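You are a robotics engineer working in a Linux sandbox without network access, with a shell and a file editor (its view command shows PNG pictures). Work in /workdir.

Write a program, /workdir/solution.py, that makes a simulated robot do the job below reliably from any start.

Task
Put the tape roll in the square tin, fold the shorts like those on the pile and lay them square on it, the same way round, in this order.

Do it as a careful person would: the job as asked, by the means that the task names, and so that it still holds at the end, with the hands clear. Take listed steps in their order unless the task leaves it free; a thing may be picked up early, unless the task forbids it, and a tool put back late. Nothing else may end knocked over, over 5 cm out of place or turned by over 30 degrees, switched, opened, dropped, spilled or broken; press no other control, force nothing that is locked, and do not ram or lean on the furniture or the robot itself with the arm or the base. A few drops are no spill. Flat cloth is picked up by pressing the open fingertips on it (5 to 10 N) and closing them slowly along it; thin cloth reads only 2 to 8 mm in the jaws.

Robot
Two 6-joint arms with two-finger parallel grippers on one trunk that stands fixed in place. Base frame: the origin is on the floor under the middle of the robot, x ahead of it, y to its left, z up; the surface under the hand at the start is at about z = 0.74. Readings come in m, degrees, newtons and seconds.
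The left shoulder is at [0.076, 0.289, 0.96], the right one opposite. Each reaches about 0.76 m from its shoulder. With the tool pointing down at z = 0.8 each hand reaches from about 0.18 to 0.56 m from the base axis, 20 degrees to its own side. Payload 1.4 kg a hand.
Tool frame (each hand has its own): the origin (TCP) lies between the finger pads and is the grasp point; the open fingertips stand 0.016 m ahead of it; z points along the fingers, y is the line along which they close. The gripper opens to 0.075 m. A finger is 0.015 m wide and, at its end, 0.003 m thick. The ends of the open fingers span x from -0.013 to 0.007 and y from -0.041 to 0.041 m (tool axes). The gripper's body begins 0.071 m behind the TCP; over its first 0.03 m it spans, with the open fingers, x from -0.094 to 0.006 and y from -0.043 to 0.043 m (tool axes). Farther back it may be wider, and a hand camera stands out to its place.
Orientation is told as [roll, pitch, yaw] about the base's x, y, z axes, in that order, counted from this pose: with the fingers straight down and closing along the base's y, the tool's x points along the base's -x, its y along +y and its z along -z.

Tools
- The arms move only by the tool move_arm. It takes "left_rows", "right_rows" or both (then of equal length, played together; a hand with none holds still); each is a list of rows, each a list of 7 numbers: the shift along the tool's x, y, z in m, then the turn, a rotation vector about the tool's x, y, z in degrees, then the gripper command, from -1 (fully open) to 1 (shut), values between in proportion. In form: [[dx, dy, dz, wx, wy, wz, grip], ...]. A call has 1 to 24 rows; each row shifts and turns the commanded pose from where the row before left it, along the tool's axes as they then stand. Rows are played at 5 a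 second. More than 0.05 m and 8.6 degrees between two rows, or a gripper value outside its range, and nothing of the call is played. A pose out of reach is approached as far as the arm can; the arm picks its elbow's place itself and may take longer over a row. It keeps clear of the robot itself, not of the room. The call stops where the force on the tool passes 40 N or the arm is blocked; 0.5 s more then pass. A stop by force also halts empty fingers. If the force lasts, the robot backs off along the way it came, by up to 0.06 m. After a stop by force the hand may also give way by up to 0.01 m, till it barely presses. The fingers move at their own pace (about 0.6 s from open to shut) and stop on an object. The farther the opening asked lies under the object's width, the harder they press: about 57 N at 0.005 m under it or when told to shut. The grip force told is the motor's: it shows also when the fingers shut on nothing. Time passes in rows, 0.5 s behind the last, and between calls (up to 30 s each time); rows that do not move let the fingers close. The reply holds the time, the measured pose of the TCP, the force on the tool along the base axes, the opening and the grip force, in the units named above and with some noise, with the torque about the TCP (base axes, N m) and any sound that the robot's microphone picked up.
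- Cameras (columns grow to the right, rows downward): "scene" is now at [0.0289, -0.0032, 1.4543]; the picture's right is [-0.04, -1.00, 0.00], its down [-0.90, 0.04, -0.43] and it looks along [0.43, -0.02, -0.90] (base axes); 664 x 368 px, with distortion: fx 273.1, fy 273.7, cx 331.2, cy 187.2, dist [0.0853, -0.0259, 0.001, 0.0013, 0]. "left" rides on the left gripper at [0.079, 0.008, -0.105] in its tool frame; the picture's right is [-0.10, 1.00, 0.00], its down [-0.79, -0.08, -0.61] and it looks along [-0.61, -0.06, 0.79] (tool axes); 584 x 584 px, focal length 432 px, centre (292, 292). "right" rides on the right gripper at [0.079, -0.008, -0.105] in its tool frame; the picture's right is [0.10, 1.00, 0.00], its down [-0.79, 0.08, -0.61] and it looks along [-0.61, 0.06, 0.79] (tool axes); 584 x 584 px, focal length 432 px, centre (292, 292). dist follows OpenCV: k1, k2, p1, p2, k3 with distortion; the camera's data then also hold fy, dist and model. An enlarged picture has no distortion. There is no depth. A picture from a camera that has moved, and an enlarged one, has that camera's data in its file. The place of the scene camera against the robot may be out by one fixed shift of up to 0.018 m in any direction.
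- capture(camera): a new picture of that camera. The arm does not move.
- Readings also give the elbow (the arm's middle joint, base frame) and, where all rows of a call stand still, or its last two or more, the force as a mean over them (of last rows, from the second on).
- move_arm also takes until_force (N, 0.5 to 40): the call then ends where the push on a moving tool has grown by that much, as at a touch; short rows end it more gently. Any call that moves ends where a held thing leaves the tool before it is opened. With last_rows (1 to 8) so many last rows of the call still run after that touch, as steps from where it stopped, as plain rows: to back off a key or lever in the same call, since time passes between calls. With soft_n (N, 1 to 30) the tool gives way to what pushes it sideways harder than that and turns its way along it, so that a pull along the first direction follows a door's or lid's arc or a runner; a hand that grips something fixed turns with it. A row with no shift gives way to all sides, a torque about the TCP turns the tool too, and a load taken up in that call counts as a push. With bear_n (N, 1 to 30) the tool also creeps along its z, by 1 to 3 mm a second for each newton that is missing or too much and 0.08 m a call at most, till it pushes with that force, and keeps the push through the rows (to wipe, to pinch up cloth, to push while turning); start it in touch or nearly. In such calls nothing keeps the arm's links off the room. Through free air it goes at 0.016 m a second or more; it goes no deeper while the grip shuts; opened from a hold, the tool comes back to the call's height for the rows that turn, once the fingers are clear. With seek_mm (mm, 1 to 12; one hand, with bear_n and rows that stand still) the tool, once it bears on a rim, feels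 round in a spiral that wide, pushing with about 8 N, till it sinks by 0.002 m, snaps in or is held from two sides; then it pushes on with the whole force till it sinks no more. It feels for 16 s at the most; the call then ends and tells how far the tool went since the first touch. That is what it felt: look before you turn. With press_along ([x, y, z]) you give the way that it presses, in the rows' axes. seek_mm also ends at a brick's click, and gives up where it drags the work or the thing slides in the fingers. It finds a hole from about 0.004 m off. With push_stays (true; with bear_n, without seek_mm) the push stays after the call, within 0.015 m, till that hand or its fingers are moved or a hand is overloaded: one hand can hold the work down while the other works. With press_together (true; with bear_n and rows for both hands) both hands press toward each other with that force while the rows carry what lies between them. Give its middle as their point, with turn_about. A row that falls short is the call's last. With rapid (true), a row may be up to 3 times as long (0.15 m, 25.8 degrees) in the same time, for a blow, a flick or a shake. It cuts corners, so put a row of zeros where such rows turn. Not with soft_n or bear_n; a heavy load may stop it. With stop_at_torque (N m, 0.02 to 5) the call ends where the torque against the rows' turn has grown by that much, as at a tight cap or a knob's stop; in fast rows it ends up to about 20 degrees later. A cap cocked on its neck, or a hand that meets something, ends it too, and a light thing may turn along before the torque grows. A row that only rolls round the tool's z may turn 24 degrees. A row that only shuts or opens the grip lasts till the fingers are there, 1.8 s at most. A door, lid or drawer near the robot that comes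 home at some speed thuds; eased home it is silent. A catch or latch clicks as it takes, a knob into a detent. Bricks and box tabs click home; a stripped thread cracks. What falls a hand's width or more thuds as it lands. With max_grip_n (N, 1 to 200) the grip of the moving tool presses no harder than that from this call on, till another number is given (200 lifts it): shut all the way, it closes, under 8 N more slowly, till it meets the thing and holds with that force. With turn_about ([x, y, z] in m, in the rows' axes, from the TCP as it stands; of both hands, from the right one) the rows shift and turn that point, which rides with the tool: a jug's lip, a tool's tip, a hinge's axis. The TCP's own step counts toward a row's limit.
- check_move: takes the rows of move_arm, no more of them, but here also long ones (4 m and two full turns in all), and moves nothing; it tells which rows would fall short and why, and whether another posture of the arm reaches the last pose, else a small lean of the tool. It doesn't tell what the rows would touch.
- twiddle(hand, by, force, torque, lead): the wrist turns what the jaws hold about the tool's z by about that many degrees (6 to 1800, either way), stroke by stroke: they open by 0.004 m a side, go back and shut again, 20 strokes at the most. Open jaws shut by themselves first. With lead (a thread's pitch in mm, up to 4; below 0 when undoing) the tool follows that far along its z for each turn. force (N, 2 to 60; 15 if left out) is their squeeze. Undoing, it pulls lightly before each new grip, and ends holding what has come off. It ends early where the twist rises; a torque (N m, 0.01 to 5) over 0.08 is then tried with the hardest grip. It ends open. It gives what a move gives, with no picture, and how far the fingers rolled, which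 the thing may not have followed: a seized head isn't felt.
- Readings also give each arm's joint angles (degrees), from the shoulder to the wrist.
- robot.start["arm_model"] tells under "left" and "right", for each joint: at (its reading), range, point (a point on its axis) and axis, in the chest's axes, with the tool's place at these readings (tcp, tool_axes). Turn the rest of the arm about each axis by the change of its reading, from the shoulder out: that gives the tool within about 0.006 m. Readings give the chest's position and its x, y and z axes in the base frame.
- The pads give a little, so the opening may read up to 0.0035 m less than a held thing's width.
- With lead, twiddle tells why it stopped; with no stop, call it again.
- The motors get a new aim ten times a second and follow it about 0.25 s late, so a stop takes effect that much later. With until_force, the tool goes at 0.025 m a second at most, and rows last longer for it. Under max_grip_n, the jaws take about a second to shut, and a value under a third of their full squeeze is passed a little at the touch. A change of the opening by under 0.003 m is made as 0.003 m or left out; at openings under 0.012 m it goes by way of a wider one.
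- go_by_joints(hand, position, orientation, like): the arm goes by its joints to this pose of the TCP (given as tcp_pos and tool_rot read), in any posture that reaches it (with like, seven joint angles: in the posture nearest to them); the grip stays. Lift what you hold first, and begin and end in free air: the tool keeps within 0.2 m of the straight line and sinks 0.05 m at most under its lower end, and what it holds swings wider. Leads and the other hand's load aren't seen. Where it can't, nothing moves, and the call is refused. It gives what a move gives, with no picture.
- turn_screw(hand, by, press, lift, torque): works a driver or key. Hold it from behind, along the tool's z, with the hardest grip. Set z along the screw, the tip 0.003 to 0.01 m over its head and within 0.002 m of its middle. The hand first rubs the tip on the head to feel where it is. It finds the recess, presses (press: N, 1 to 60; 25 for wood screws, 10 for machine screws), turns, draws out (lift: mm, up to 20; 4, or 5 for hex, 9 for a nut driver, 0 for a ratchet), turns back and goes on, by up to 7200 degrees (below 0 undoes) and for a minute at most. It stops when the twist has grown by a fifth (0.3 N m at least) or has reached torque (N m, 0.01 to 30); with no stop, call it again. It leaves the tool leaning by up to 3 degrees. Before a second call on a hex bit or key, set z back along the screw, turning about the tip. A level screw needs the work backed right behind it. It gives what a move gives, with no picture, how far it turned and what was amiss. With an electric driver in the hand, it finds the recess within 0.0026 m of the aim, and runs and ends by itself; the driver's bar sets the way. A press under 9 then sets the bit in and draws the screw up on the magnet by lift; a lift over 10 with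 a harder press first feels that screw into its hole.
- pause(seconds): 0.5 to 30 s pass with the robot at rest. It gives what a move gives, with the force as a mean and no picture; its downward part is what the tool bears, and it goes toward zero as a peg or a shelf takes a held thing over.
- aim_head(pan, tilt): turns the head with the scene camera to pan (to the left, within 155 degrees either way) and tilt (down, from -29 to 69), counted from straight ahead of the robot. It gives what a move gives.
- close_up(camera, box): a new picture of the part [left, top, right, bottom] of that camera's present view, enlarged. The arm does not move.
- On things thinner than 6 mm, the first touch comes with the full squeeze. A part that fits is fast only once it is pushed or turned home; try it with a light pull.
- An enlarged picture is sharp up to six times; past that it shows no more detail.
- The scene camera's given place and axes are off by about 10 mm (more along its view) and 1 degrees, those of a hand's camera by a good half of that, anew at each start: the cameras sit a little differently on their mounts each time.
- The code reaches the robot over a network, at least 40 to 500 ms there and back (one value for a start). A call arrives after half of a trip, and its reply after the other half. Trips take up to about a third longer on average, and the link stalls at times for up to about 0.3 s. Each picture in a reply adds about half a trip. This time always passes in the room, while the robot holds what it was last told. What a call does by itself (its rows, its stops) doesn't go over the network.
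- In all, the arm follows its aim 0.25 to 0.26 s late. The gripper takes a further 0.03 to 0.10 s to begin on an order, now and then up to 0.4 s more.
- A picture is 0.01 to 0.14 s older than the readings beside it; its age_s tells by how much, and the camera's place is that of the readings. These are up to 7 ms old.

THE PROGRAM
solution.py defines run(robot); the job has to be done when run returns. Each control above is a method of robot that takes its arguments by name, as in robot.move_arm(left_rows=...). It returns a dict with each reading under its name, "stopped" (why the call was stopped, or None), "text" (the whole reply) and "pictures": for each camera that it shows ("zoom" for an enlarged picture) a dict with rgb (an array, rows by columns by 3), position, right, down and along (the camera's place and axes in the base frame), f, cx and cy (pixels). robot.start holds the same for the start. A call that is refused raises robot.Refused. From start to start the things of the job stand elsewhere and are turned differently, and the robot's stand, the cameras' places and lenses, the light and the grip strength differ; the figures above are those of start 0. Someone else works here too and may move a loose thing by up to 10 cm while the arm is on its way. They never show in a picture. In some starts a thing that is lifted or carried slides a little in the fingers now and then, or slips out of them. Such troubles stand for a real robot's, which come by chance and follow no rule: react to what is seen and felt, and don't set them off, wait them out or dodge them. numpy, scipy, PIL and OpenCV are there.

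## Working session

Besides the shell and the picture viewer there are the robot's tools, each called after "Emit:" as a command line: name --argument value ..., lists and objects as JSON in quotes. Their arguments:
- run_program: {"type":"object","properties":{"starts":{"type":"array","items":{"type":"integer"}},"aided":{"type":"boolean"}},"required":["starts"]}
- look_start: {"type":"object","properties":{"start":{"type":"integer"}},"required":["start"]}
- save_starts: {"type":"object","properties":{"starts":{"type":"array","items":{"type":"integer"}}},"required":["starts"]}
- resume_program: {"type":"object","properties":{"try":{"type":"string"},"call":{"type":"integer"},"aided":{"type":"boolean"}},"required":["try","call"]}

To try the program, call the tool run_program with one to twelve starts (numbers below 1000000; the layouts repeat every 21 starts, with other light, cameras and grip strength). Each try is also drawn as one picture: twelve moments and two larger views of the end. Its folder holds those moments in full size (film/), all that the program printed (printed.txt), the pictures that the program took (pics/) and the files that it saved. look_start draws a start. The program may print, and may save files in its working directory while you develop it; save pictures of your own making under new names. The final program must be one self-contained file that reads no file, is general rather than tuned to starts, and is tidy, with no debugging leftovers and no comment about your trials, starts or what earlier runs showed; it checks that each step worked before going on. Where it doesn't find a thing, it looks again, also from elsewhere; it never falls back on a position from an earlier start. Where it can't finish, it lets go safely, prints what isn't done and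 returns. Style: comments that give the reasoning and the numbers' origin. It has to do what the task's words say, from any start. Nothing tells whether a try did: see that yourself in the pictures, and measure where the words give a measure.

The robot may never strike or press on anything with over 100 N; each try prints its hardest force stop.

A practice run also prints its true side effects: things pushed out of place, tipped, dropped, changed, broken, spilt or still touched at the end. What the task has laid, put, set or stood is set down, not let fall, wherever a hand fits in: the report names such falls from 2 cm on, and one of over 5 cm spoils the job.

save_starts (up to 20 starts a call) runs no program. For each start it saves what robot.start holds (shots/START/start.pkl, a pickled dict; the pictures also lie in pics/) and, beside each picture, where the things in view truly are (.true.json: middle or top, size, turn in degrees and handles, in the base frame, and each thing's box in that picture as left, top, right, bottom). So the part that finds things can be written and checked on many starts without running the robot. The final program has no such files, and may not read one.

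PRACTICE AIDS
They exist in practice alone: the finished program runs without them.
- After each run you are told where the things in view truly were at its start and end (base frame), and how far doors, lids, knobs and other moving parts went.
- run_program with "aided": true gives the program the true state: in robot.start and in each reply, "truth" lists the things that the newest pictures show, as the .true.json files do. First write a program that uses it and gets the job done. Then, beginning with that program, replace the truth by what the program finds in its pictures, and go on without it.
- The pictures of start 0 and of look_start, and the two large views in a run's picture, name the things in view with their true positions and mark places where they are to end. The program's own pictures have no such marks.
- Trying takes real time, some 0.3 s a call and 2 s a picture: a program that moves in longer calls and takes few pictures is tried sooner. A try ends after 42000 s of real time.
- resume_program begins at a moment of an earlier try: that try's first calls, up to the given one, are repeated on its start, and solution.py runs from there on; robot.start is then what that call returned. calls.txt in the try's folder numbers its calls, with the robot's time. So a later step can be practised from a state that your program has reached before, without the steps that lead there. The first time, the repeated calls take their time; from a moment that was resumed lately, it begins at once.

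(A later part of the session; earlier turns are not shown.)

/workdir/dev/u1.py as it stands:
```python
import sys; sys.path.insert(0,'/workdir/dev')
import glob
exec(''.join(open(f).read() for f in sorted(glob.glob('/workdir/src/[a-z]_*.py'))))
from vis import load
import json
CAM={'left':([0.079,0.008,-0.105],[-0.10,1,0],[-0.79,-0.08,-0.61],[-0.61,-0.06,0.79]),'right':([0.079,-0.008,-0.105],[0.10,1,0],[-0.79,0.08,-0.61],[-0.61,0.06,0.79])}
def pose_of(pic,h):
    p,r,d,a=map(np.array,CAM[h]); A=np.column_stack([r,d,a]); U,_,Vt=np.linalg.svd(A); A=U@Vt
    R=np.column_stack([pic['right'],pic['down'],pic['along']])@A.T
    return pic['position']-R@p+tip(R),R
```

```bash
cd /workdir; cat dev/hem.py; cat dev/endt.py; cat dev/build.py; cat dev/ed.py; ls dev old; tail -40 dev/ends.txt
```

```text
exec(open('/workdir/dev/u1.py').read())
import pickle
L=pickle.load(open('dev/layouts.pkl','rb')); rows=[]
for line in open('dev/ends.txt'):
    s,rest=line.split(' ',1); k=int(s)%21
    F=Frame(None,at(L[k]['o'],0),L[k]['ppsi']); C=np.array(eval(rest)); a,b=F.coordinates(C)
    d=[d for r in ('068','076','078','082','083','084') for d in glob.glob(f'runs/{r}_start{s}')][0]
    sc=sorted(glob.glob(d+'/pics/*scene.png'))
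    first_=load(sc[1]); _,rise,turn=fit_pattern(max(cloths(moved(first_,0),*FLAT),key=lambda c:c.area)); turn=camera_axes(first_)@turn
    fix=lambda p: moved(p,rise*Z,turn@camera_axes(p),p['position'])
    pile=pile_frame(min(cloths(fix(load(sc[-3])),*PILED),key=lambda c:c.area)); pic=fix(load(sc[-2])); end=fix(load(sc[-1]))
    along,across=pile.coordinates(pile.cloth.outline); ln=np.arange(-0.37,0.072,CELL)
    def cloth(pic,u,z=PILE_TOP): return ln[map_coordinates(blue(pic['rgb']),project(pic,[pile.point(u,v,z) for v in ln]).T[::-1],order=0)>0]
    w=cloth(pic,along[abs(across+WAIST/2)<0.04].max()+0.003); w=w[w>-0.2675].mean()+WAIST/2
    rows.append([int(s),k,100*w,*[100*cloth(pic,u).min() for u in (0.14,0.17,0.2)],100*across.min(),100*min(b[:2]),100*b[4],100*(b[2]+b[3]+2*b[4])/4+9.75])
R=np.array(rows); np.save('dev/hem.npy',R); np.set_printoptions(precision=1,suppress=True,linewidth=150)
print(R[np.argsort(R[:,7])])
tr=np.clip(-0.6*R[:,2],-1.4,0.6)
for j in (3,4,5):
    for name,x in (('abs',R[:,j]),('rel',R[:,j]-R[:,6])):
        X=np.c_[np.ones(len(R)),x,tr]; c=np.linalg.lstsq(X,R[:,7],rcond=None)[0]; print(j,name,np.round(c,2).tolist(),round(np.std(X@c-R[:,7]),2))
"""endt.py : reads 'start corners neck' lines from stdin, prints them in the pile's frame"""
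exec(open('/workdir/dev/u1.py').read())
import pickle
L=pickle.load(open('dev/layouts.pkl','rb'))
for line in sys.stdin:
    s,rest=line.split(' ',1); k=int(s)%21
    if k==20: continue
    F=Frame(None,at(L[k]['o'],0),L[k]['ppsi']); C=np.array(eval(rest)); a,b=F.coordinates(C)
    print(s,'L',k,' '.join(f'{n}({100*x:.1f},{100*y:.1f},{100*(c[2]-.74):.1f})' for n,x,y,c in zip(('HL','HR','WR','WL','N'),a,b,C)))
"""build.py [experiment] : joins the parts into solution.py"""
import sys,glob,pickle
s=''.join(open(f).read() for f in sorted(glob.glob('/workdir/src/[a-z]_*.py')))
if len(sys.argv)>1:
    L=pickle.load(open('/workdir/dev/layouts.pkl','rb'))
    s+=open('/workdir/dev/hook.py').read().replace('@PILES@',str([[round(float(x),4) for x in (*L[k]['o'][:2],L[k]['ppsi'])] for k in range(20)]))+open(f'/workdir/dev/{sys.argv[1]}.py').read()
open('/workdir/solution.py','w').write(s)
class Ed:
    def __init__(s,p): s.p=p; s.s=open(p).read()
    def sub(s,a,b,n=1):
        assert s.s.count(a)==n,(s.s.count(a),a)
        s.s=s.s.replace(a,b); open(s.p,'w').write(s.s)
    def between(s,a,b,new):
        i=s.s.index(a); j=s.s.index(b,i); s.s=s.s[:i]+new+s.s[j:]; open(s.p,'w').write(s.s)
dev:
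areas.py
build.py
calib.py
chain.py
chain2.py
chain3.py
dry.py
dry10.py
dry11.py
dry12.py
dry2.py
dry3.py
dry4.py
dry5.py
dry6.py
dry7.py
dry8.py
dry9.py
drylib.py
e1.py
e10.py
e11.py
e12.py
e13.py
e14.py
e15.py
e16.py
e17.py
e18.py
e19.py
e2.py
e2b.py
e3.py
e4.py
e5.py
e6.py
e7.py
e8.py
e9.py
ed.py
ends.txt
endt.py
f1.py
faults.py
flat.pkl
fr.py
gap.py
grow.py
hem.npy
hem.py
hist.py
hook.py
kin.py
layouts.pkl
lib0.py
lib1.py
lifts.pkl
loc.py
loc2.py
loc3.py
loc4.py
loc5.py
loc6.py
loc7.py
logs.sh
m2.py
mid.py
mont.py
n1.py
n2.py
n3.py
opt.py
opt3.py
opt4.py
own.npy
p1.py
p2.py
p3.py
p4.py
p5.py
p5b.py
p6.py
p7.py
par.npy
par1.npy
par2.npy
piles.py
pin.py
ply.py
q1.py
q2.py
q3.py
q4.py
q5.py
q6.py
r1.py
r2.py
r3.py
rect.py
reg.py
rm.py
sc1.py
sc2.py
sc3.py
see1.py
see2.py
slid.py
swt.py
t1.py
t2.py
t3.py
t4.py
t5.py
t6.py
t7.py
thr.py
tin1.py
tops.py
trace.py
tw.py
tw2.py
u1.py
v.sh
var.py
vis.py
w1.py
w2.py

old:
solution_038.py
solution_068.py
solution_076.py
solution_078.py
src_021
src_022
src_022b
src_023
src_029
src_031
src_034
src_037
src_038
src_068
src_076
src_078
284 [[0.7, -0.321, 0.777], [0.722, -0.295, 0.778], [0.763, -0.201, 0.777], [0.74, -0.209, 0.794],[0.724, -0.029, 0.799]]
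285 [[0.743, -0.378, 0.774], [0.775, -0.391, 0.772], [0.841, -0.314, 0.776], [0.83, -0.3, 0.793],[0.896, -0.126, 0.781]]
286 [[0.723, -0.383, 0.771], [0.741, -0.37, 0.783], [0.746, -0.261, 0.776], [0.732, -0.277, 0.787],[0.668, -0.1, 0.795]]
287 [[0.695, -0.376, 0.773], [0.722, -0.4, 0.777], [0.785, -0.267, 0.774], [0.751, -0.297, 0.787],[0.737, -0.106, 0.799]]
288 [[0.626, -0.549, 0.772], [0.659, -0.544, 0.782], [0.703, -0.43, 0.775], [0.681, -0.424, 0.791],[0.678, -0.237, 0.787]]
289 [[0.559, -0.482, 0.773], [0.603, -0.47, 0.778], [0.683, -0.35, 0.775], [0.644, -0.377, 0.782],[0.672, -0.187, 0.799]]
290 [[0.628, -0.446, 0.77], [0.645, -0.443, 0.781], [0.718, -0.317, 0.775], [0.694, -0.323, 0.789],[0.692, -0.134, 0.793]]
291 [[0.677, -0.451, 0.746], [0.708, -0.42, 0.772], [0.777, -0.275, 0.774], [0.748, -0.307, 0.781],[0.717, -0.117, 0.8]]
292 [[0.827, -0.272, 0.771], [0.873, -0.245, 0.78], [0.915, -0.125, 0.775], [0.897, -0.14, 0.786],[0.892, 0.053, 0.795]]
294 [[0.716, -0.439, 0.773], [0.74, -0.485, 0.751], [0.817, -0.344, 0.774], [0.797, -0.336, 0.79],[0.776, -0.153, 0.787]]
295 [[0.678, -0.368, 0.776], [0.696, -0.36, 0.782], [0.758, -0.272, 0.777], [0.729, -0.279, 0.792],[0.751, -0.092, 0.794]]
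296 [[0.601, -0.442, 0.771], [0.618, -0.446, 0.788], [0.696, -0.309, 0.774], [0.673, -0.32, 0.789],[0.669, -0.129, 0.794]]
297 [[0.649, -0.47, 0.774], [0.676, -0.459, 0.776], [0.733, -0.354, 0.775], [0.715, -0.352, 0.789],[0.712, -0.164, 0.79]]
298 [[0.684, -0.377, 0.774], [0.695, -0.377, 0.783], [0.803, -0.278, 0.776], [0.781, -0.271, 0.792],[0.822, -0.089, 0.791]]
299 [[0.585, -0.374, 0.774], [0.613, -0.382, 0.784], [0.712, -0.292, 0.776], [0.685, -0.286, 0.791],[0.746, -0.108, 0.793]]
300 [[0.745, -0.427, 0.773], [0.788, -0.434, 0.775], [0.844, -0.329, 0.775], [0.817, -0.337, 0.792],[0.793, -0.151, 0.792]]
301 [[0.79, -0.295, 0.766], [0.812, -0.286, 0.781], [0.87, -0.123, 0.779], [0.849, -0.134, 0.791],[0.815, 0.055, 0.792]]
302 [[0.821, -0.232, 0.774], [0.852, -0.213, 0.779], [0.892, -0.114, 0.776], [0.866, -0.126, 0.789],[0.865, 0.068, 0.794]]
303 [[0.585, -0.481, 0.774], [0.619, -0.478, 0.76], [0.656, -0.374, 0.772], [0.64, -0.347, 0.79],[0.62, -0.178, 0.779]]
304 [[0.687, -0.391, 0.774], [0.711, -0.382, 0.781], [0.755, -0.272, 0.775], [0.736, -0.277, 0.79],[0.724, -0.094, 0.797]]
305 [[0.694, -0.314, 0.773], [0.727, -0.31, 0.771], [0.77, -0.202, 0.776], [0.74, -0.204, 0.796],[0.717, -0.02, 0.792]]
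306 [[0.74, -0.369, 0.774], [0.766, -0.38, 0.778], [0.844, -0.309, 0.776], [0.832, -0.296, 0.796],[0.898, -0.121, 0.784]]
307 [[0.675, -0.376, 0.773], [0.738, -0.397, 0.768], [0.752, -0.271, 0.775], [0.736, -0.288, 0.792],[0.678, -0.105, 0.792]]
308 [[0.708, -0.423, 0.767], [0.728, -0.432, 0.77], [0.771, -0.281, 0.776], [0.749, -0.269, 0.793],[0.722, -0.091, 0.784]]
309 [[0.629, -0.514, 0.773], [0.644, -0.525, 0.781], [0.702, -0.424, 0.776], [0.682, -0.421, 0.789],[0.678, -0.237, 0.794]]
310 [[0.528, -0.492, 0.751], [0.578, -0.496, 0.774], [0.678, -0.36, 0.776], [0.656, -0.361, 0.79],[0.674, -0.175, 0.794]]
311 [[0.618, -0.434, 0.773], [0.638, -0.439, 0.78], [0.716, -0.33, 0.774], [0.687, -0.339, 0.785],[0.708, -0.156, 0.799]]
312 [[0.69, -0.43, 0.773], [0.711, -0.433, 0.775], [0.773, -0.298, 0.776], [0.751, -0.299, 0.788],[0.73, -0.114, 0.795]]
313 [[0.821, -0.254, 0.773], [0.858, -0.226, 0.774], [0.907, -0.157, 0.777], [0.892, -0.141, 0.792],[0.907, 0.039, 0.783]]
315 [[0.716, -0.482, 0.761], [0.733, -0.502, 0.763], [0.817, -0.333, 0.774], [0.796, -0.328, 0.789],[0.772, -0.145, 0.788]]
316 [[0.686, -0.373, 0.77], [0.705, -0.38, 0.775], [0.756, -0.267, 0.775], [0.737, -0.269, 0.79],[0.747, -0.081, 0.793]]
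321 [[0.744, -0.436, 0.774], [0.779, -0.453, 0.772], [0.842, -0.296, 0.771], [0.81, -0.316, 0.792],[0.758, -0.134, 0.794]]
322 [[0.789, -0.275, 0.775], [0.818, -0.265, 0.782], [0.86, -0.154, 0.778], [0.842, -0.147, 0.793],[0.826, 0.037, 0.784]]
323 [[0.82, -0.23, 0.773], [0.836, -0.231, 0.789], [0.887, -0.102, 0.774], [0.867, -0.099, 0.795],[0.843, 0.086, 0.789]]
```

```bash
cd /workdir; sed -n 270,310p src/d_job.py; python dev/hem.py; python dev/endt.py < dev/ends.txt
```

```text
        for share in (1, 0.7):
            stages = [(share * press, 0, widths[0]) for press in (0, 0.1, 0.25, 0.5, 0.75, 1, 1)]
            stages += [(share, (widths[0] - w) / opening * slide, w) for w in widths]
            if self.arms.play({h: [(*pressing(h, *yawed(h, p + slid, R), press * forces[h]), w)
                                   for press, slid, w in stages] for h, (p, R) in poses.items()}, cloth=True):
                break
            poses = {h: (at(self.arms.pose(h)[0], p[2]), R) for h, (p, R) in poses.items()}
            widths = [w for w in widths if all(w <= self.arms.aim[h][2] for h in poses)]
        reached = {h: self.arms.pose(h) for h in poses}
        self.arms.play({h: [(*pose, 0)] for h, pose in reached.items()}, cloth=True)  # ends the press
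        return reached

    def unpinch(self, points, opening):
        """Undoes a pinch that began at these points: the opening fingers smooth the ridge out again, and lift off."""
        paths = {}
        for h, point in points.items():
            p, R = self.arms.pose(h)
            back = (point - p) @ R[:, 1] * at(R[:, 1], 0)
            paths[h] = [(*pressing(h, p + t * back, R, 5), t * opening) for t in np.linspace(0, 1, 8)]
            paths[h] += [(p + back + z * Z, R, opening) for z in (0, 0.012, 0.025, 0.035)]
        self.arms.play(paths, cloth=True)

    def fold_in_half(self):
        """Lays the left leg on the right one, by its outer edge 0.07 above the hem; the waist follows."""
        flat, pile = self.garments(FLAT)
        if flat.area < 3 * pile.area:  # spread out, they cover about three and a half times as much
            raise Failed("the shorts don't lie spread out")
        self.shorts = shorts = fit_pattern(flat)[0]
        garments = with_hems(flat, shorts), pile
        u = shorts.coordinates(garments[0].outline)[0].min() + 0.07
        half = np.ptp(shorts.crossings(garments[0], u)) / 2 - 0.012
        start, end = shorts.point(u, half), shorts.point(u - 0.007, 0.010 - half)  # the free cloth trails a little
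        # The jaws straddle the edge, tilted so that the finger on the cloth touches first.
        grips = (rot(shorts.u, -3) @ tool(shorts.heading, lean) for lean in range(0, 45, 3))
        R = first((R for R in grips if reaches("left", start - 0.02 * Z, R)), "the left hem")
        Q = leaned("left", [end - 0.06 * shorts.v], R)
        end -= 0.1 * (Q - R)[:, 2] @ shorts.u * shorts.u  # ten degrees of added lean land the leg 0.017 farther ahead
        way, offset = -0.04 * (shorts.v + Z), {"left": 0.04 * Z - 0.028 * shorts.u}
        end, Q = self.sight({"left": (end, Q)}, offset, way, garments)["left"]  # later the held cloth hides it
        start, R = self.sight({"left": (start, R)}, offset, way, garments)["left"]
        for attempt in range(4):
[[308.   14.    0.4 -31.8 -31.4 -30.  -29.4 -33.4   0.2   0.6]
 [315.    0.    2.7 -31.8 -32.4 -30.8 -29.1 -33.    2.4   2.8]
 [310.   16.    0.8 -31.4 -32.  -29.6 -29.6 -32.7  -0.1   0.4]
 [291.   18.    2.3 -31.2 -31.6 -31.6 -29.4 -32.3   0.2   1. ]
 [301.    7.   -0.1 -31.2 -31.6 -31.4 -29.7 -31.6   2.2   2.6]
 [289.   16.   -0.3 -30.2 -30.4 -30.  -29.4 -31.4  -1.3  -0.4]
 [294.    0.    1.8 -31.4 -31.  -27.4 -29.2 -31.4   1.6   2. ]
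 [296.    2.   -0.  -30.8 -30.8 -30.4 -29.4 -31.4   0.3   0.8]
 [292.   19.   -1.1 -32.  -32.2 -29.4 -30.  -31.3   0.7   1.2]
 [290.   17.    1.1 -29.2 -29.2 -28.8 -29.2 -31.2  -0.1   0.3]
 [323.    8.   -1.3 -30.6 -31.4 -31.2 -29.7 -31.1  -0.4  -0.1]
 [288.   15.    0.1 -30.  -30.4 -30.  -29.1 -31.1  -0.4  -0.2]
 [312.   18.    1.3 -30.4 -30.8 -30.6 -29.3 -31.    0.3   0.7]
 [302.    8.   -2.8 -30.8 -31.4 -30.  -29.6 -30.9  -2.6  -2.2]
 [303.    9.   -0.4 -30.2 -30.6 -29.4 -29.2 -30.7  -1.3  -0.8]
 [297.    3.    0.1 -29.2 -29.4 -29.2 -29.4 -30.6  -0.3  -0. ]
 [311.   17.   -0.7 -30.  -29.8 -29.6 -29.4 -30.5  -2.4  -1.5]
 [304.   10.   -0.7 -29.6 -30.  -29.4 -29.4 -30.5  -1.4  -0.7]
 [298.    4.    0.3 -29.8 -29.8 -29.8 -30.3 -30.4   0.6   0.9]
 [307.   13.   -1.4 -30.2 -30.4 -29.8 -29.2 -30.2  -0.8  -0.4]
 [316.    1.   -0.1 -29.2 -29.2 -28.6 -29.7 -30.2  -0.3   0.1]
 [287.   14.   -1.  -29.8 -30.  -29.4 -29.4 -30.2  -1.5  -0.7]
 [284.   11.   -1.6 -30.2 -30.2 -30.2 -29.5 -30.1  -2.1  -1.2]
 [321.    6.    1.6 -29.2 -29.  -28.  -29.  -30.    1.3   1.9]
 [285.   12.   -0.8 -30.  -29.8 -28.6 -30.3 -29.8  -1.   -0.8]
 [322.    7.   -0.4 -29.8 -30.4 -30.4 -29.8 -29.7   0.3   0.6]
 [305.   11.   -1.6 -29.8 -30.6 -28.6 -29.3 -29.6  -1.1  -0.7]
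 [299.    5.   -0.4 -29.8 -30.  -30.2 -30.2 -29.6   0.2   0.6]
 [313.   19.   -2.  -30.6 -30.6 -30.4 -30.  -29.5  -0.8  -0.4]
 [295.    1.   -1.  -29.6 -29.4 -29.2 -29.8 -29.   -1.4  -0.8]
 [306.   12.   -1.8 -30.2 -30.  -29.4 -30.3 -29.   -0.5  -0.3]
 [309.   15.    0.8 -29.2 -29.2 -29.  -29.1 -28.8  -0.4   0.1]
 [286.   13.    0.1 -28.8 -28.8 -28.4 -29.2 -28.4   0.    0.6]
 [300.    6.   -1.  -29.6 -29.2 -27.8 -29.  -28.4  -1.2  -0.8]]
3 abs [-0.6, 0.99, 0.72] 0.68
3 rel [-29.88, 0.99, 0.46] 0.7
4 abs [-3.7, 0.89, 0.76] 0.65
4 rel [-29.83, 0.87, 0.53] 0.68
5 abs [-13.87, 0.57, 0.99] 0.89
5 rel [-30.55, 0.57, 0.83] 0.9
284 L 11 HL(17.8,-30.1,3.7) HR(20.5,-28.1,3.8) WR(26.5,-19.7,3.7) WL(24.1,-20.0,5.4) N(26.3,-2.1,5.9)
285 L 12 HL(17.6,-29.4,3.4) HR(21.0,-29.8,3.2) WR(25.4,-20.6,3.6) WL(23.9,-19.6,5.3) N(25.8,-1.0,4.1)
286 L 13 HL(20.3,-28.4,3.1) HR(22.5,-27.8,4.3) WR(26.7,-17.8,3.6) WL(24.9,-18.8,4.7) N(25.1,0.0,5.5)
287 L 14 HL(17.0,-27.3,3.3) HR(19.2,-30.2,3.7) WR(27.8,-18.2,3.4) WL(24.0,-20.6,4.7) N(26.1,-1.5,5.9)
288 L 15 HL(18.0,-31.1,3.2) HR(21.3,-30.8,4.2) WR(26.6,-19.8,3.5) WL(24.4,-19.0,5.1) N(25.6,-0.4,4.7)
289 L 16 HL(15.9,-31.4,3.3) HR(20.3,-29.9,3.8) WR(27.6,-17.5,3.5) WL(23.9,-20.4,4.2) N(25.6,-1.3,5.9)
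290 L 17 HL(18.3,-31.2,3.0) HR(20.0,-31.0,4.1) WR(27.5,-18.5,3.5) WL(25.1,-19.0,4.9) N(25.3,-0.1,5.3)
291 L 18 HL(15.4,-32.3,0.6) HR(18.9,-29.7,3.2) WR(27.7,-16.2,3.4) WL(24.4,-19.0,4.1) N(23.9,0.2,6.0)
292 L 19 HL(16.8,-31.3,3.1) HR(21.5,-28.9,4.0) WR(26.4,-17.2,3.5) WL(24.5,-18.6,4.6) N(25.1,0.7,5.5)
294 L 0 HL(16.5,-26.7,3.3) HR(18.7,-31.4,1.1) WR(27.0,-17.7,3.4) WL(25.1,-16.8,5.0) N(23.8,1.6,4.7)
295 L 1 HL(18.6,-29.0,3.6) HR(20.4,-28.2,4.2) WR(26.7,-19.4,3.7) WL(23.8,-20.1,5.2) N(26.1,-1.4,5.4)
296 L 2 HL(18.1,-31.0,3.1) HR(19.8,-31.4,4.8) WR(27.7,-17.7,3.4) WL(25.4,-18.8,4.9) N(25.1,0.3,5.4)
297 L 3 HL(17.5,-30.6,3.4) HR(20.2,-29.6,3.6) WR(26.5,-19.4,3.5) WL(24.7,-19.1,4.9) N(25.4,-0.3,5.0)
298 L 4 HL(18.2,-30.4,3.4) HR(19.3,-30.2,4.3) WR(27.9,-18.3,3.6) WL(25.6,-18.1,5.2) N(26.1,0.6,5.1)
299 L 5 HL(17.1,-29.5,3.4) HR(20.0,-29.6,4.4) WR(27.4,-18.5,3.6) WL(24.6,-18.5,5.1) N(26.1,0.2,5.3)
300 L 6 HL(16.3,-26.5,3.3) HR(20.2,-28.4,3.5) WR(28.5,-19.8,3.5) WL(25.6,-19.8,5.2) N(28.3,-1.2,5.2)
301 L 7 HL(16.0,-31.6,2.6) HR(18.4,-31.2,4.1) WR(27.2,-16.3,3.9) WL(24.9,-17.0,5.1) N(25.1,2.2,5.2)
302 L 8 HL(17.0,-30.9,3.4) HR(20.5,-29.7,3.9) WR(26.6,-21.0,3.6) WL(23.8,-21.6,4.9) N(28.0,-2.6,5.4)
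303 L 9 HL(18.3,-30.3,3.4) HR(21.6,-30.7,2.0) WR(27.3,-21.2,3.2) WL(26.2,-18.2,5.0) N(27.5,-1.3,3.9)
304 L 10 HL(18.4,-30.5,3.4) HR(20.9,-29.9,4.1) WR(26.6,-19.4,3.5) WL(24.6,-19.7,5.0) N(25.6,-1.4,5.7)
305 L 11 HL(17.4,-29.3,3.3) HR(20.7,-29.6,3.1) WR(27.2,-20.0,3.6) WL(24.2,-19.5,5.6) N(25.8,-1.1,5.2)
306 L 12 HL(17.0,-28.6,3.4) HR(19.8,-29.0,3.8) WR(25.5,-20.1,3.6) WL(24.0,-19.1,5.6) N(25.8,-0.5,4.4)
307 L 13 HL(16.1,-26.1,3.3) HR(21.2,-30.2,2.8) WR(27.0,-18.9,3.5) WL(24.9,-20.0,5.2) N(25.9,-0.8,5.2)
308 L 14 HL(17.4,-32.2,2.7) HR(19.2,-33.4,3.0) WR(26.2,-19.4,3.6) WL(24.3,-17.8,5.3) N(24.9,0.2,4.4)
309 L 15 HL(18.5,-27.6,3.3) HR(19.9,-28.8,4.1) WR(26.5,-19.2,3.6) WL(24.6,-18.8,4.9) N(25.6,-0.4,5.4)
310 L 16 HL(12.9,-32.6,1.1) HR(17.9,-32.7,3.4) WR(27.2,-18.6,3.6) WL(25.0,-18.8,5.0) N(25.7,-0.1,5.4)
311 L 17 HL(17.3,-30.0,3.3) HR(19.3,-30.5,4.0) WR(27.3,-19.8,3.4) WL(24.4,-20.6,4.5) N(26.8,-2.4,5.9)
312 L 18 HL(17.0,-30.4,3.3) HR(19.0,-31.0,3.5) WR(27.0,-18.5,3.6) WL(24.8,-18.3,4.8) N(25.2,0.3,5.5)
313 L 19 HL(16.3,-29.5,3.3) HR(20.1,-26.9,3.4) WR(25.4,-20.3,3.7) WL(24.0,-18.6,5.2) N(26.5,-0.8,4.3)
315 L 0 HL(16.3,-31.0,2.1) HR(17.9,-33.0,2.3) WR(27.1,-16.6,3.4) WL(25.0,-16.0,4.9) N(23.5,2.4,4.8)
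316 L 1 HL(19.4,-29.5,3.0) HR(21.3,-30.2,3.5) WR(26.5,-18.9,3.5) WL(24.6,-19.1,5.0) N(25.7,-0.3,5.3)
321 L 6 HL(16.0,-27.4,3.4) HR(18.9,-30.0,3.2) WR(29.2,-16.5,3.1) WL(25.5,-17.6,5.2) N(25.4,1.3,5.4)
322 L 7 HL(16.3,-29.7,3.5) HR(19.4,-29.2,4.2) WR(25.6,-19.1,3.8) WL(24.0,-18.1,5.3) N(25.9,0.3,4.4)
323 L 8 HL(17.0,-30.7,3.3) HR(18.5,-31.1,4.9) WR(26.3,-19.7,3.4) WL(24.5,-19.0,5.5) N(26.2,-0.4,4.9)
```

```bash
cd /workdir; cat src/a_geometry.py src/b_arms.py
```

```text
"""Put the tape roll in the tin, fold the shorts and lay them on the pile.

The shorts on the pile are folded twice: one leg over the other, then the legs
under the seat, so that the waistband shows on top at the far side. The left
hand makes the first fold in one stroke. For the second, both hands pinch up
the fold line and lift it, so that seat and legs hang side by side. They swing
them out to land flat across the pile's far edge, and draw them back into place.

The scene camera gives the layout. It and the arms' readings are each out by
centimetres, so before every contact the hand's own camera tells where the
fingertips really are against the thing to be touched.

Lengths are in m, angles in degrees, places in the base frame. A pose is
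(point, R): the middle of the fingertips' lower edge and the tool's axes.
"""
import re
from contextlib import suppress
from itertools import chain, pairwise, product

import cv2
import numpy as np
from scipy.ndimage import map_coordinates
from scipy.optimize import least_squares
from scipy.spatial import cKDTree
from scipy.spatial.transform import Rotation

TABLE = 0.74  # the height of its top
OPEN = 0.075  # the jaws' full opening
Z = np.array([0.0, 0.0, 1.0])
DOWN = np.diag([-1.0, 1.0, -1.0])  # the tool's axes at roll, pitch and yaw 0
SIDE = {"left": 1.0, "right": -1.0}


class Failed(Exception):
    """A step could not be done; the text says why."""


def first(choices, what):
    """The first of the ways to reach something."""
    for choice in choices:
        return choice
    raise Failed(f"{what} is out of reach")


# ------------------------------------------------------------------ geometry

def norm(v):
    return np.linalg.norm(v, axis=-1)


def at(point, z):
    return np.array([point[0], point[1], z], float)


def axes(heading):
    """The level unit vectors along a heading and to the left of it."""
    c, s = np.cos(np.radians(heading)), np.sin(np.radians(heading))
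    return np.array([c, s, 0.0]), np.array([-s, c, 0.0])


def heading_of(v):
    return np.degrees(np.arctan2(v[1], v[0]))


def rot(axis, degrees):
    return Rotation.from_rotvec(np.asarray(axis) / norm(axis) * degrees, degrees=True).as_matrix()


def turn_between(A, B):
    """The rotation vector from axes A to axes B, in A's axes."""
    return Rotation.from_matrix(A.T @ B).as_rotvec(degrees=True)


def slerp(A, B, t):
    return A @ Rotation.from_rotvec(t * turn_between(A, B), degrees=True).as_matrix()


def tool(heading, lean=0.0, roll=0.0):
    """Fingers down, their tips leaning toward a heading, rolled about themselves."""
    return rot(Z, heading) @ rot([0, 1, 0], -lean) @ rot(Z, roll) @ DOWN


def tip(R):
    """From the TCP to the lowest part of the fingers' ends (x -0.013 to 0.007, z 0.016)."""
    return R @ [np.clip(-0.003 - 0.1 * R[2, 0], -0.013, 0.007), 0, 0.016]


# ---------------------------------------------------------------- kinematics

# Link lengths and joint ranges, read off robot.start["arm_model"].
SHOULDER, UPPER_ARM, FOREARM, WRIST, HAND, HAND_OFFSET = 0.02, 0.264, 0.2522, 0.074, 0.1663, 0.044
ELBOW_STRAIGHT = 13.76
LOWEST = np.array([-150, -85, 0, -84, -84, -115])
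HIGHEST = np.array([150, 116, 172, 84, 84, 115])
# Shoulder to wrist is 0.516 with a straight elbow. Plans keep some of that in hand.
EASY, FAR, FULL = 0.495, 0.503, 0.511
STIFFNESS = np.array([80, 80, 80, 20, 20, 20])  # N m/rad: the joints' give under a press


def base(hand):
    return np.array([0.06, 0.3 * SIDE[hand], 0.96])


def bearing(hand, point):
    return heading_of(point - base(hand))


def joints(hand, point, R):
    """The joint angles for a pose, and the stretch from shoulder to wrist that it takes."""
    wrist = point - tip(R) - HAND * R[:, 2] - HAND_OFFSET * R[:, 0] - base(hand)
    out, across = axes(heading_of(wrist))
    sideways = R[:, 2] @ across
    link = R[:, 2] - sideways * across
    link /= norm(link)
    r, h = (wrist - WRIST * link) @ out - SHOULDER, (wrist - WRIST * link)[2]
    stretch, a, b = np.hypot(r, h), UPPER_ARM, FOREARM
    rise = np.arctan2(h, r) + np.arccos(np.clip((a * a + stretch ** 2 - b * b) / (2 * a * stretch), -1, 1))
    bend = np.arccos(np.clip((stretch ** 2 - a * a - b * b) / (2 * a * b), -1, 1))
    q2, q3 = 90 - np.degrees(rise), ELBOW_STRAIGHT + np.degrees(bend)
    q4 = np.degrees(np.arctan2(-link[2], link @ out)) + 90 - q2 - q3
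    x = np.cross(across, link)
    q6 = np.degrees(np.arctan2(np.cross(x, R[:, 0]) @ R[:, 2], x @ R[:, 0]))
    return np.array([heading_of(wrist), q2, q3, q4, np.degrees(np.arcsin(sideways)), q6]), stretch


def pose_at(hand, q):
    out, across = axes(q[0])
    upper, fore, link = (rot(across, -rise) @ out for rise in
                         (90 - q[1], 90 + ELBOW_STRAIGHT - q[1] - q[2], 90 - q[1] - q[2] - q[3]))
    z = np.cos(np.radians(q[4])) * link + np.sin(np.radians(q[4])) * across
    x = rot(z, q[5]) @ np.cross(across, link)
    R = np.column_stack([x, np.cross(z, x), z])
    wrist = base(hand) + SHOULDER * out + UPPER_ARM * upper + FOREARM * fore + WRIST * link
    return wrist + HAND * z + HAND_OFFSET * x + tip(R), R


def reaches(hand, point, R, limit=EASY):
    q, stretch = joints(hand, point, R)
    return stretch <= limit and np.all(q > LOWEST) and np.all(q < HIGHEST)


def leaned(hand, points, R):
    """R with the fingertips leaning outward just enough to reach all the points."""
    across = axes(bearing(hand, points[0]))[1]
    leans = (rot(across, -lean) @ R for lean in range(0, 80, 2))
    return first((Q for Q in leans if all(reaches(hand, p, Q) for p in points)), f"the place {np.round(points[0], 2)}")


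def yawed(hand, point, R):
    """The pose of a hand that leans in from its own side, turned ahead just enough to reach the point."""
    turned = (rot(Z, SIDE[hand] * yaw) @ R for yaw in range(30))
    return point, min(turned, key=lambda Q: max(FAR, joints(hand, point, Q)[1]))


def stretched(hand, point, R, limit=EASY):
    """R turned as little as needed toward the arm's own line, or None if nothing reaches."""
    if reaches(hand, point, R, limit):
        return R
    away = point - base(hand)
    straight = tool(bearing(hand, point) - 10 * SIDE[hand],
                    90 + np.degrees(np.arctan2(away[2], norm(away[:2]))), -90 * SIDE[hand])
    turned = (slerp(R, straight, t) for t in np.linspace(0.025, 1, 40))
    return next((Q for Q in turned if reaches(hand, point, Q, limit)), None)


def pitched(hand, point, R, axis, most):
    """R with the fingertips swung forward: less so close to the robot, and more in line with the arm far out."""
    limits = 0.492, 0.497, 0.502, 0.506  # the elbow straightens only as far as it must
    near = (rot(axis, -pitch) @ R for pitch in np.arange(most, 20, -2))
    far = (stretched(hand, point, rot(axis, -most) @ R, limit) for limit in limits)
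    ways = chain((Q for Q in near if reaches(hand, point, Q, limits[0])), (Q for Q in far if Q is not None))
    return first(ways, "the pile")


def pressing(hand, point, R, force):
    """The command that makes the soft arm rest at a pose and press straight down there.

    Aiming straight below the table would also skid and tilt the fingers, since
    the wrist gives four times as easily as the shoulder.
    """
    q = joints(hand, point, R)[0]
    lever = np.array([pose_at(hand, q + d)[0][2] - pose_at(hand, q - d)[0][2] for d in np.eye(6) / 2])
    return pose_at(hand, q - np.degrees(force * np.degrees(lever) / STIFFNESS))


# -------------------------------------------------------------------- motion

class Arms:
    """Plays paths given in the base frame. A waypoint is (point, R, opening)."""

    def __init__(self, robot):
        self.robot = robot
        self.reply = robot.pause(seconds=0.5)
        self.aim = {h: (*self.pose(h), OPEN if self.width(h) > 0.06 else 0.0) for h in SIDE}

    def pose(self, hand):
        R = Rotation.from_euler("xyz", self.reply[hand + "_tool_rot"], degrees=True).as_matrix() @ DOWN
        return self.reply[hand + "_tcp_pos"] + tip(R), R

    def width(self, hand):
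        return self.reply[hand + "_width"]

    def rows(self, paths, speed):
        """Cuts the paths into steps within move_arm's 0.05 m and 8.6 degrees: [(index, {hand: (row, waypoint)})]."""
        steps, last = [], dict(self.aim)
        for index, goals in enumerate(zip(*paths.values())):
            legs = {h: (last[h], goal) for h, goal in zip(paths, goals)}
            count = 1 + int(max(max(norm(q - tip(Q) - p + tip(R)) / 0.0495, norm(turn_between(R, Q)) / 8.5)
                                for (p, R, _), (q, Q, _) in legs.values()) / speed)
            for t in np.arange(1, count + 1) / count:
                step = {}
                for h, ((p, R, _), (q, Q, opening)) in legs.items():
                    way, before, S = q - tip(Q) - p + tip(R), last[h][1], slerp(R, Q, t)
                    last[h] = (p - tip(R) + t * way + tip(S), S, opening)
                    row = [*before.T @ way / count, *turn_between(before, S), np.clip(1 - 2 * opening / OPEN, -1, 1)]
                    step[h] = ([round(float(x), 6) for x in row], last[h])
                steps.append((index, step))
        return steps

    def play(self, paths, cloth=False, **options):
        """Plays the hands' paths together and tells whether they ran to their end.

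        Cloth that settles in the jaws is reported as having left them, so with
        cloth such a stop is played through; the caller checks the opening.
        """
        def eased(hand, point, R, opening):
            """A waypoint just out of reach would end the call, so it is turned, or drawn in, till it is within."""
            for short in np.arange(0, 0.08, 0.005):
                nearer = point - short * axes(bearing(hand, point))[0]
                Q = stretched(hand, nearer, R, FULL)
                if Q is not None:
                    return nearer, Q, opening
            return point, R, opening

        paths = {h: [eased(h, *w) for w in path] for h, path in paths.items()}
        for _ in range(12):
            steps = self.rows(paths, 3 if options.get("rapid") else 1)
            batch = steps[:24]
            self.reply = self.robot.move_arm(**{h + "_rows": [s[h][0] for _, s in batch] for h in paths}, **options)
            stop = self.reply["stopped"] or next((k for k in self.reply if "out of reach" in k), None)
            if stop:
                row = re.search(r"row (\d+)", stop)
                index, step = batch[min(int(row.group(1)), len(batch)) - 1 if row else 0]
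                self.aim.update({h: step[h][1] for h in paths})
                # After a stop the rows count from where the arms are, also those of an arm that stood still.
                for h in SIDE if self.reply["stopped"] else paths:
                    self.aim[h] = *self.pose(h), self.aim[h][2]
                if not (cloth and "left the tool" in stop):
                    return False
            else:
                self.aim.update({h: batch[-1][1][h][1] for h in paths})
                if len(steps) == len(batch):
                    return True
                index = steps[24][0]
            paths = {h: path[index:] for h, path in paths.items()}
        return False

    def go(self, goals, step=0.04, **options):
        """Straight lines to a waypoint for each hand, in rows of the given length."""
        count = 1 + int(max(norm(goal[0] - self.aim[h][0]) for h, goal in goals.items()) / step)
        return self.play({h: [(self.aim[h][0] + t * (p - self.aim[h][0]), slerp(self.aim[h][1], R, t), opening)
                              for t in np.arange(1, count + 1) / count]
                          for h, (p, R, opening) in goals.items()}, **options)

    def shift(self, hands, by, **options):
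        return self.go({h: (self.aim[h][0] + by, *self.aim[h][1:]) for h in hands}, **options)

    def grip(self, hands, *openings, **options):
        return self.play({h: [(*self.aim[h][:2], w) for w in openings] for h in hands}, **options)

    def travel(self, goals):
        """A quick way through free air. Even steps of the joints keep within their ranges."""
        ends = {h: (joints(h, *self.aim[h][:2])[0], joints(h, *goal[:2])[0]) for h, goal in goals.items()}
        pace = [9, 11, 15, 18, 18, 22]  # degrees a row: the more a joint carries, the slower it goes
        count = 1 + int(max(np.max(abs(b - a) / pace) for a, b in ends.values()))
        paths = {h: [] for h in goals}
        for h, (a, b) in ends.items():
            start, end = self.aim[h][0], goals[h][0]
            for t in np.arange(1, count) / count:
                q = a + t * (b - a)
                arch = min(0.06, 0.3 * norm((end - start)[:2])) * np.sin(np.pi * t)
                while pose_at(h, q)[0][2] < min(start[2] + t * (end[2] - start[2]) + arch, 0.92) and q[1] > LOWEST[1]:
                    q[1] -= 1
                paths[h].append((*pose_at(h, q), goals[h][2]))
            paths[h].append(goals[h])
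        return self.play(paths, rapid=True)

    def park(self):
        """Swings the open hands up and outward, out of the scene camera's view of the table."""
        goals = {h: (at(base(h) + 0.3 * axes(75 * SIDE[h])[0], 0.99), tool(75 * SIDE[h], 10), OPEN) for h in SIDE}
        goals = {h: goal for h, goal in goals.items() if norm(goal[0] - self.aim[h][0]) > 0.02}
        if goals and not self.travel(goals):
            for h in goals:
                self.shift([h], 0.05 * Z)
                self.travel({h: goals[h]})
```

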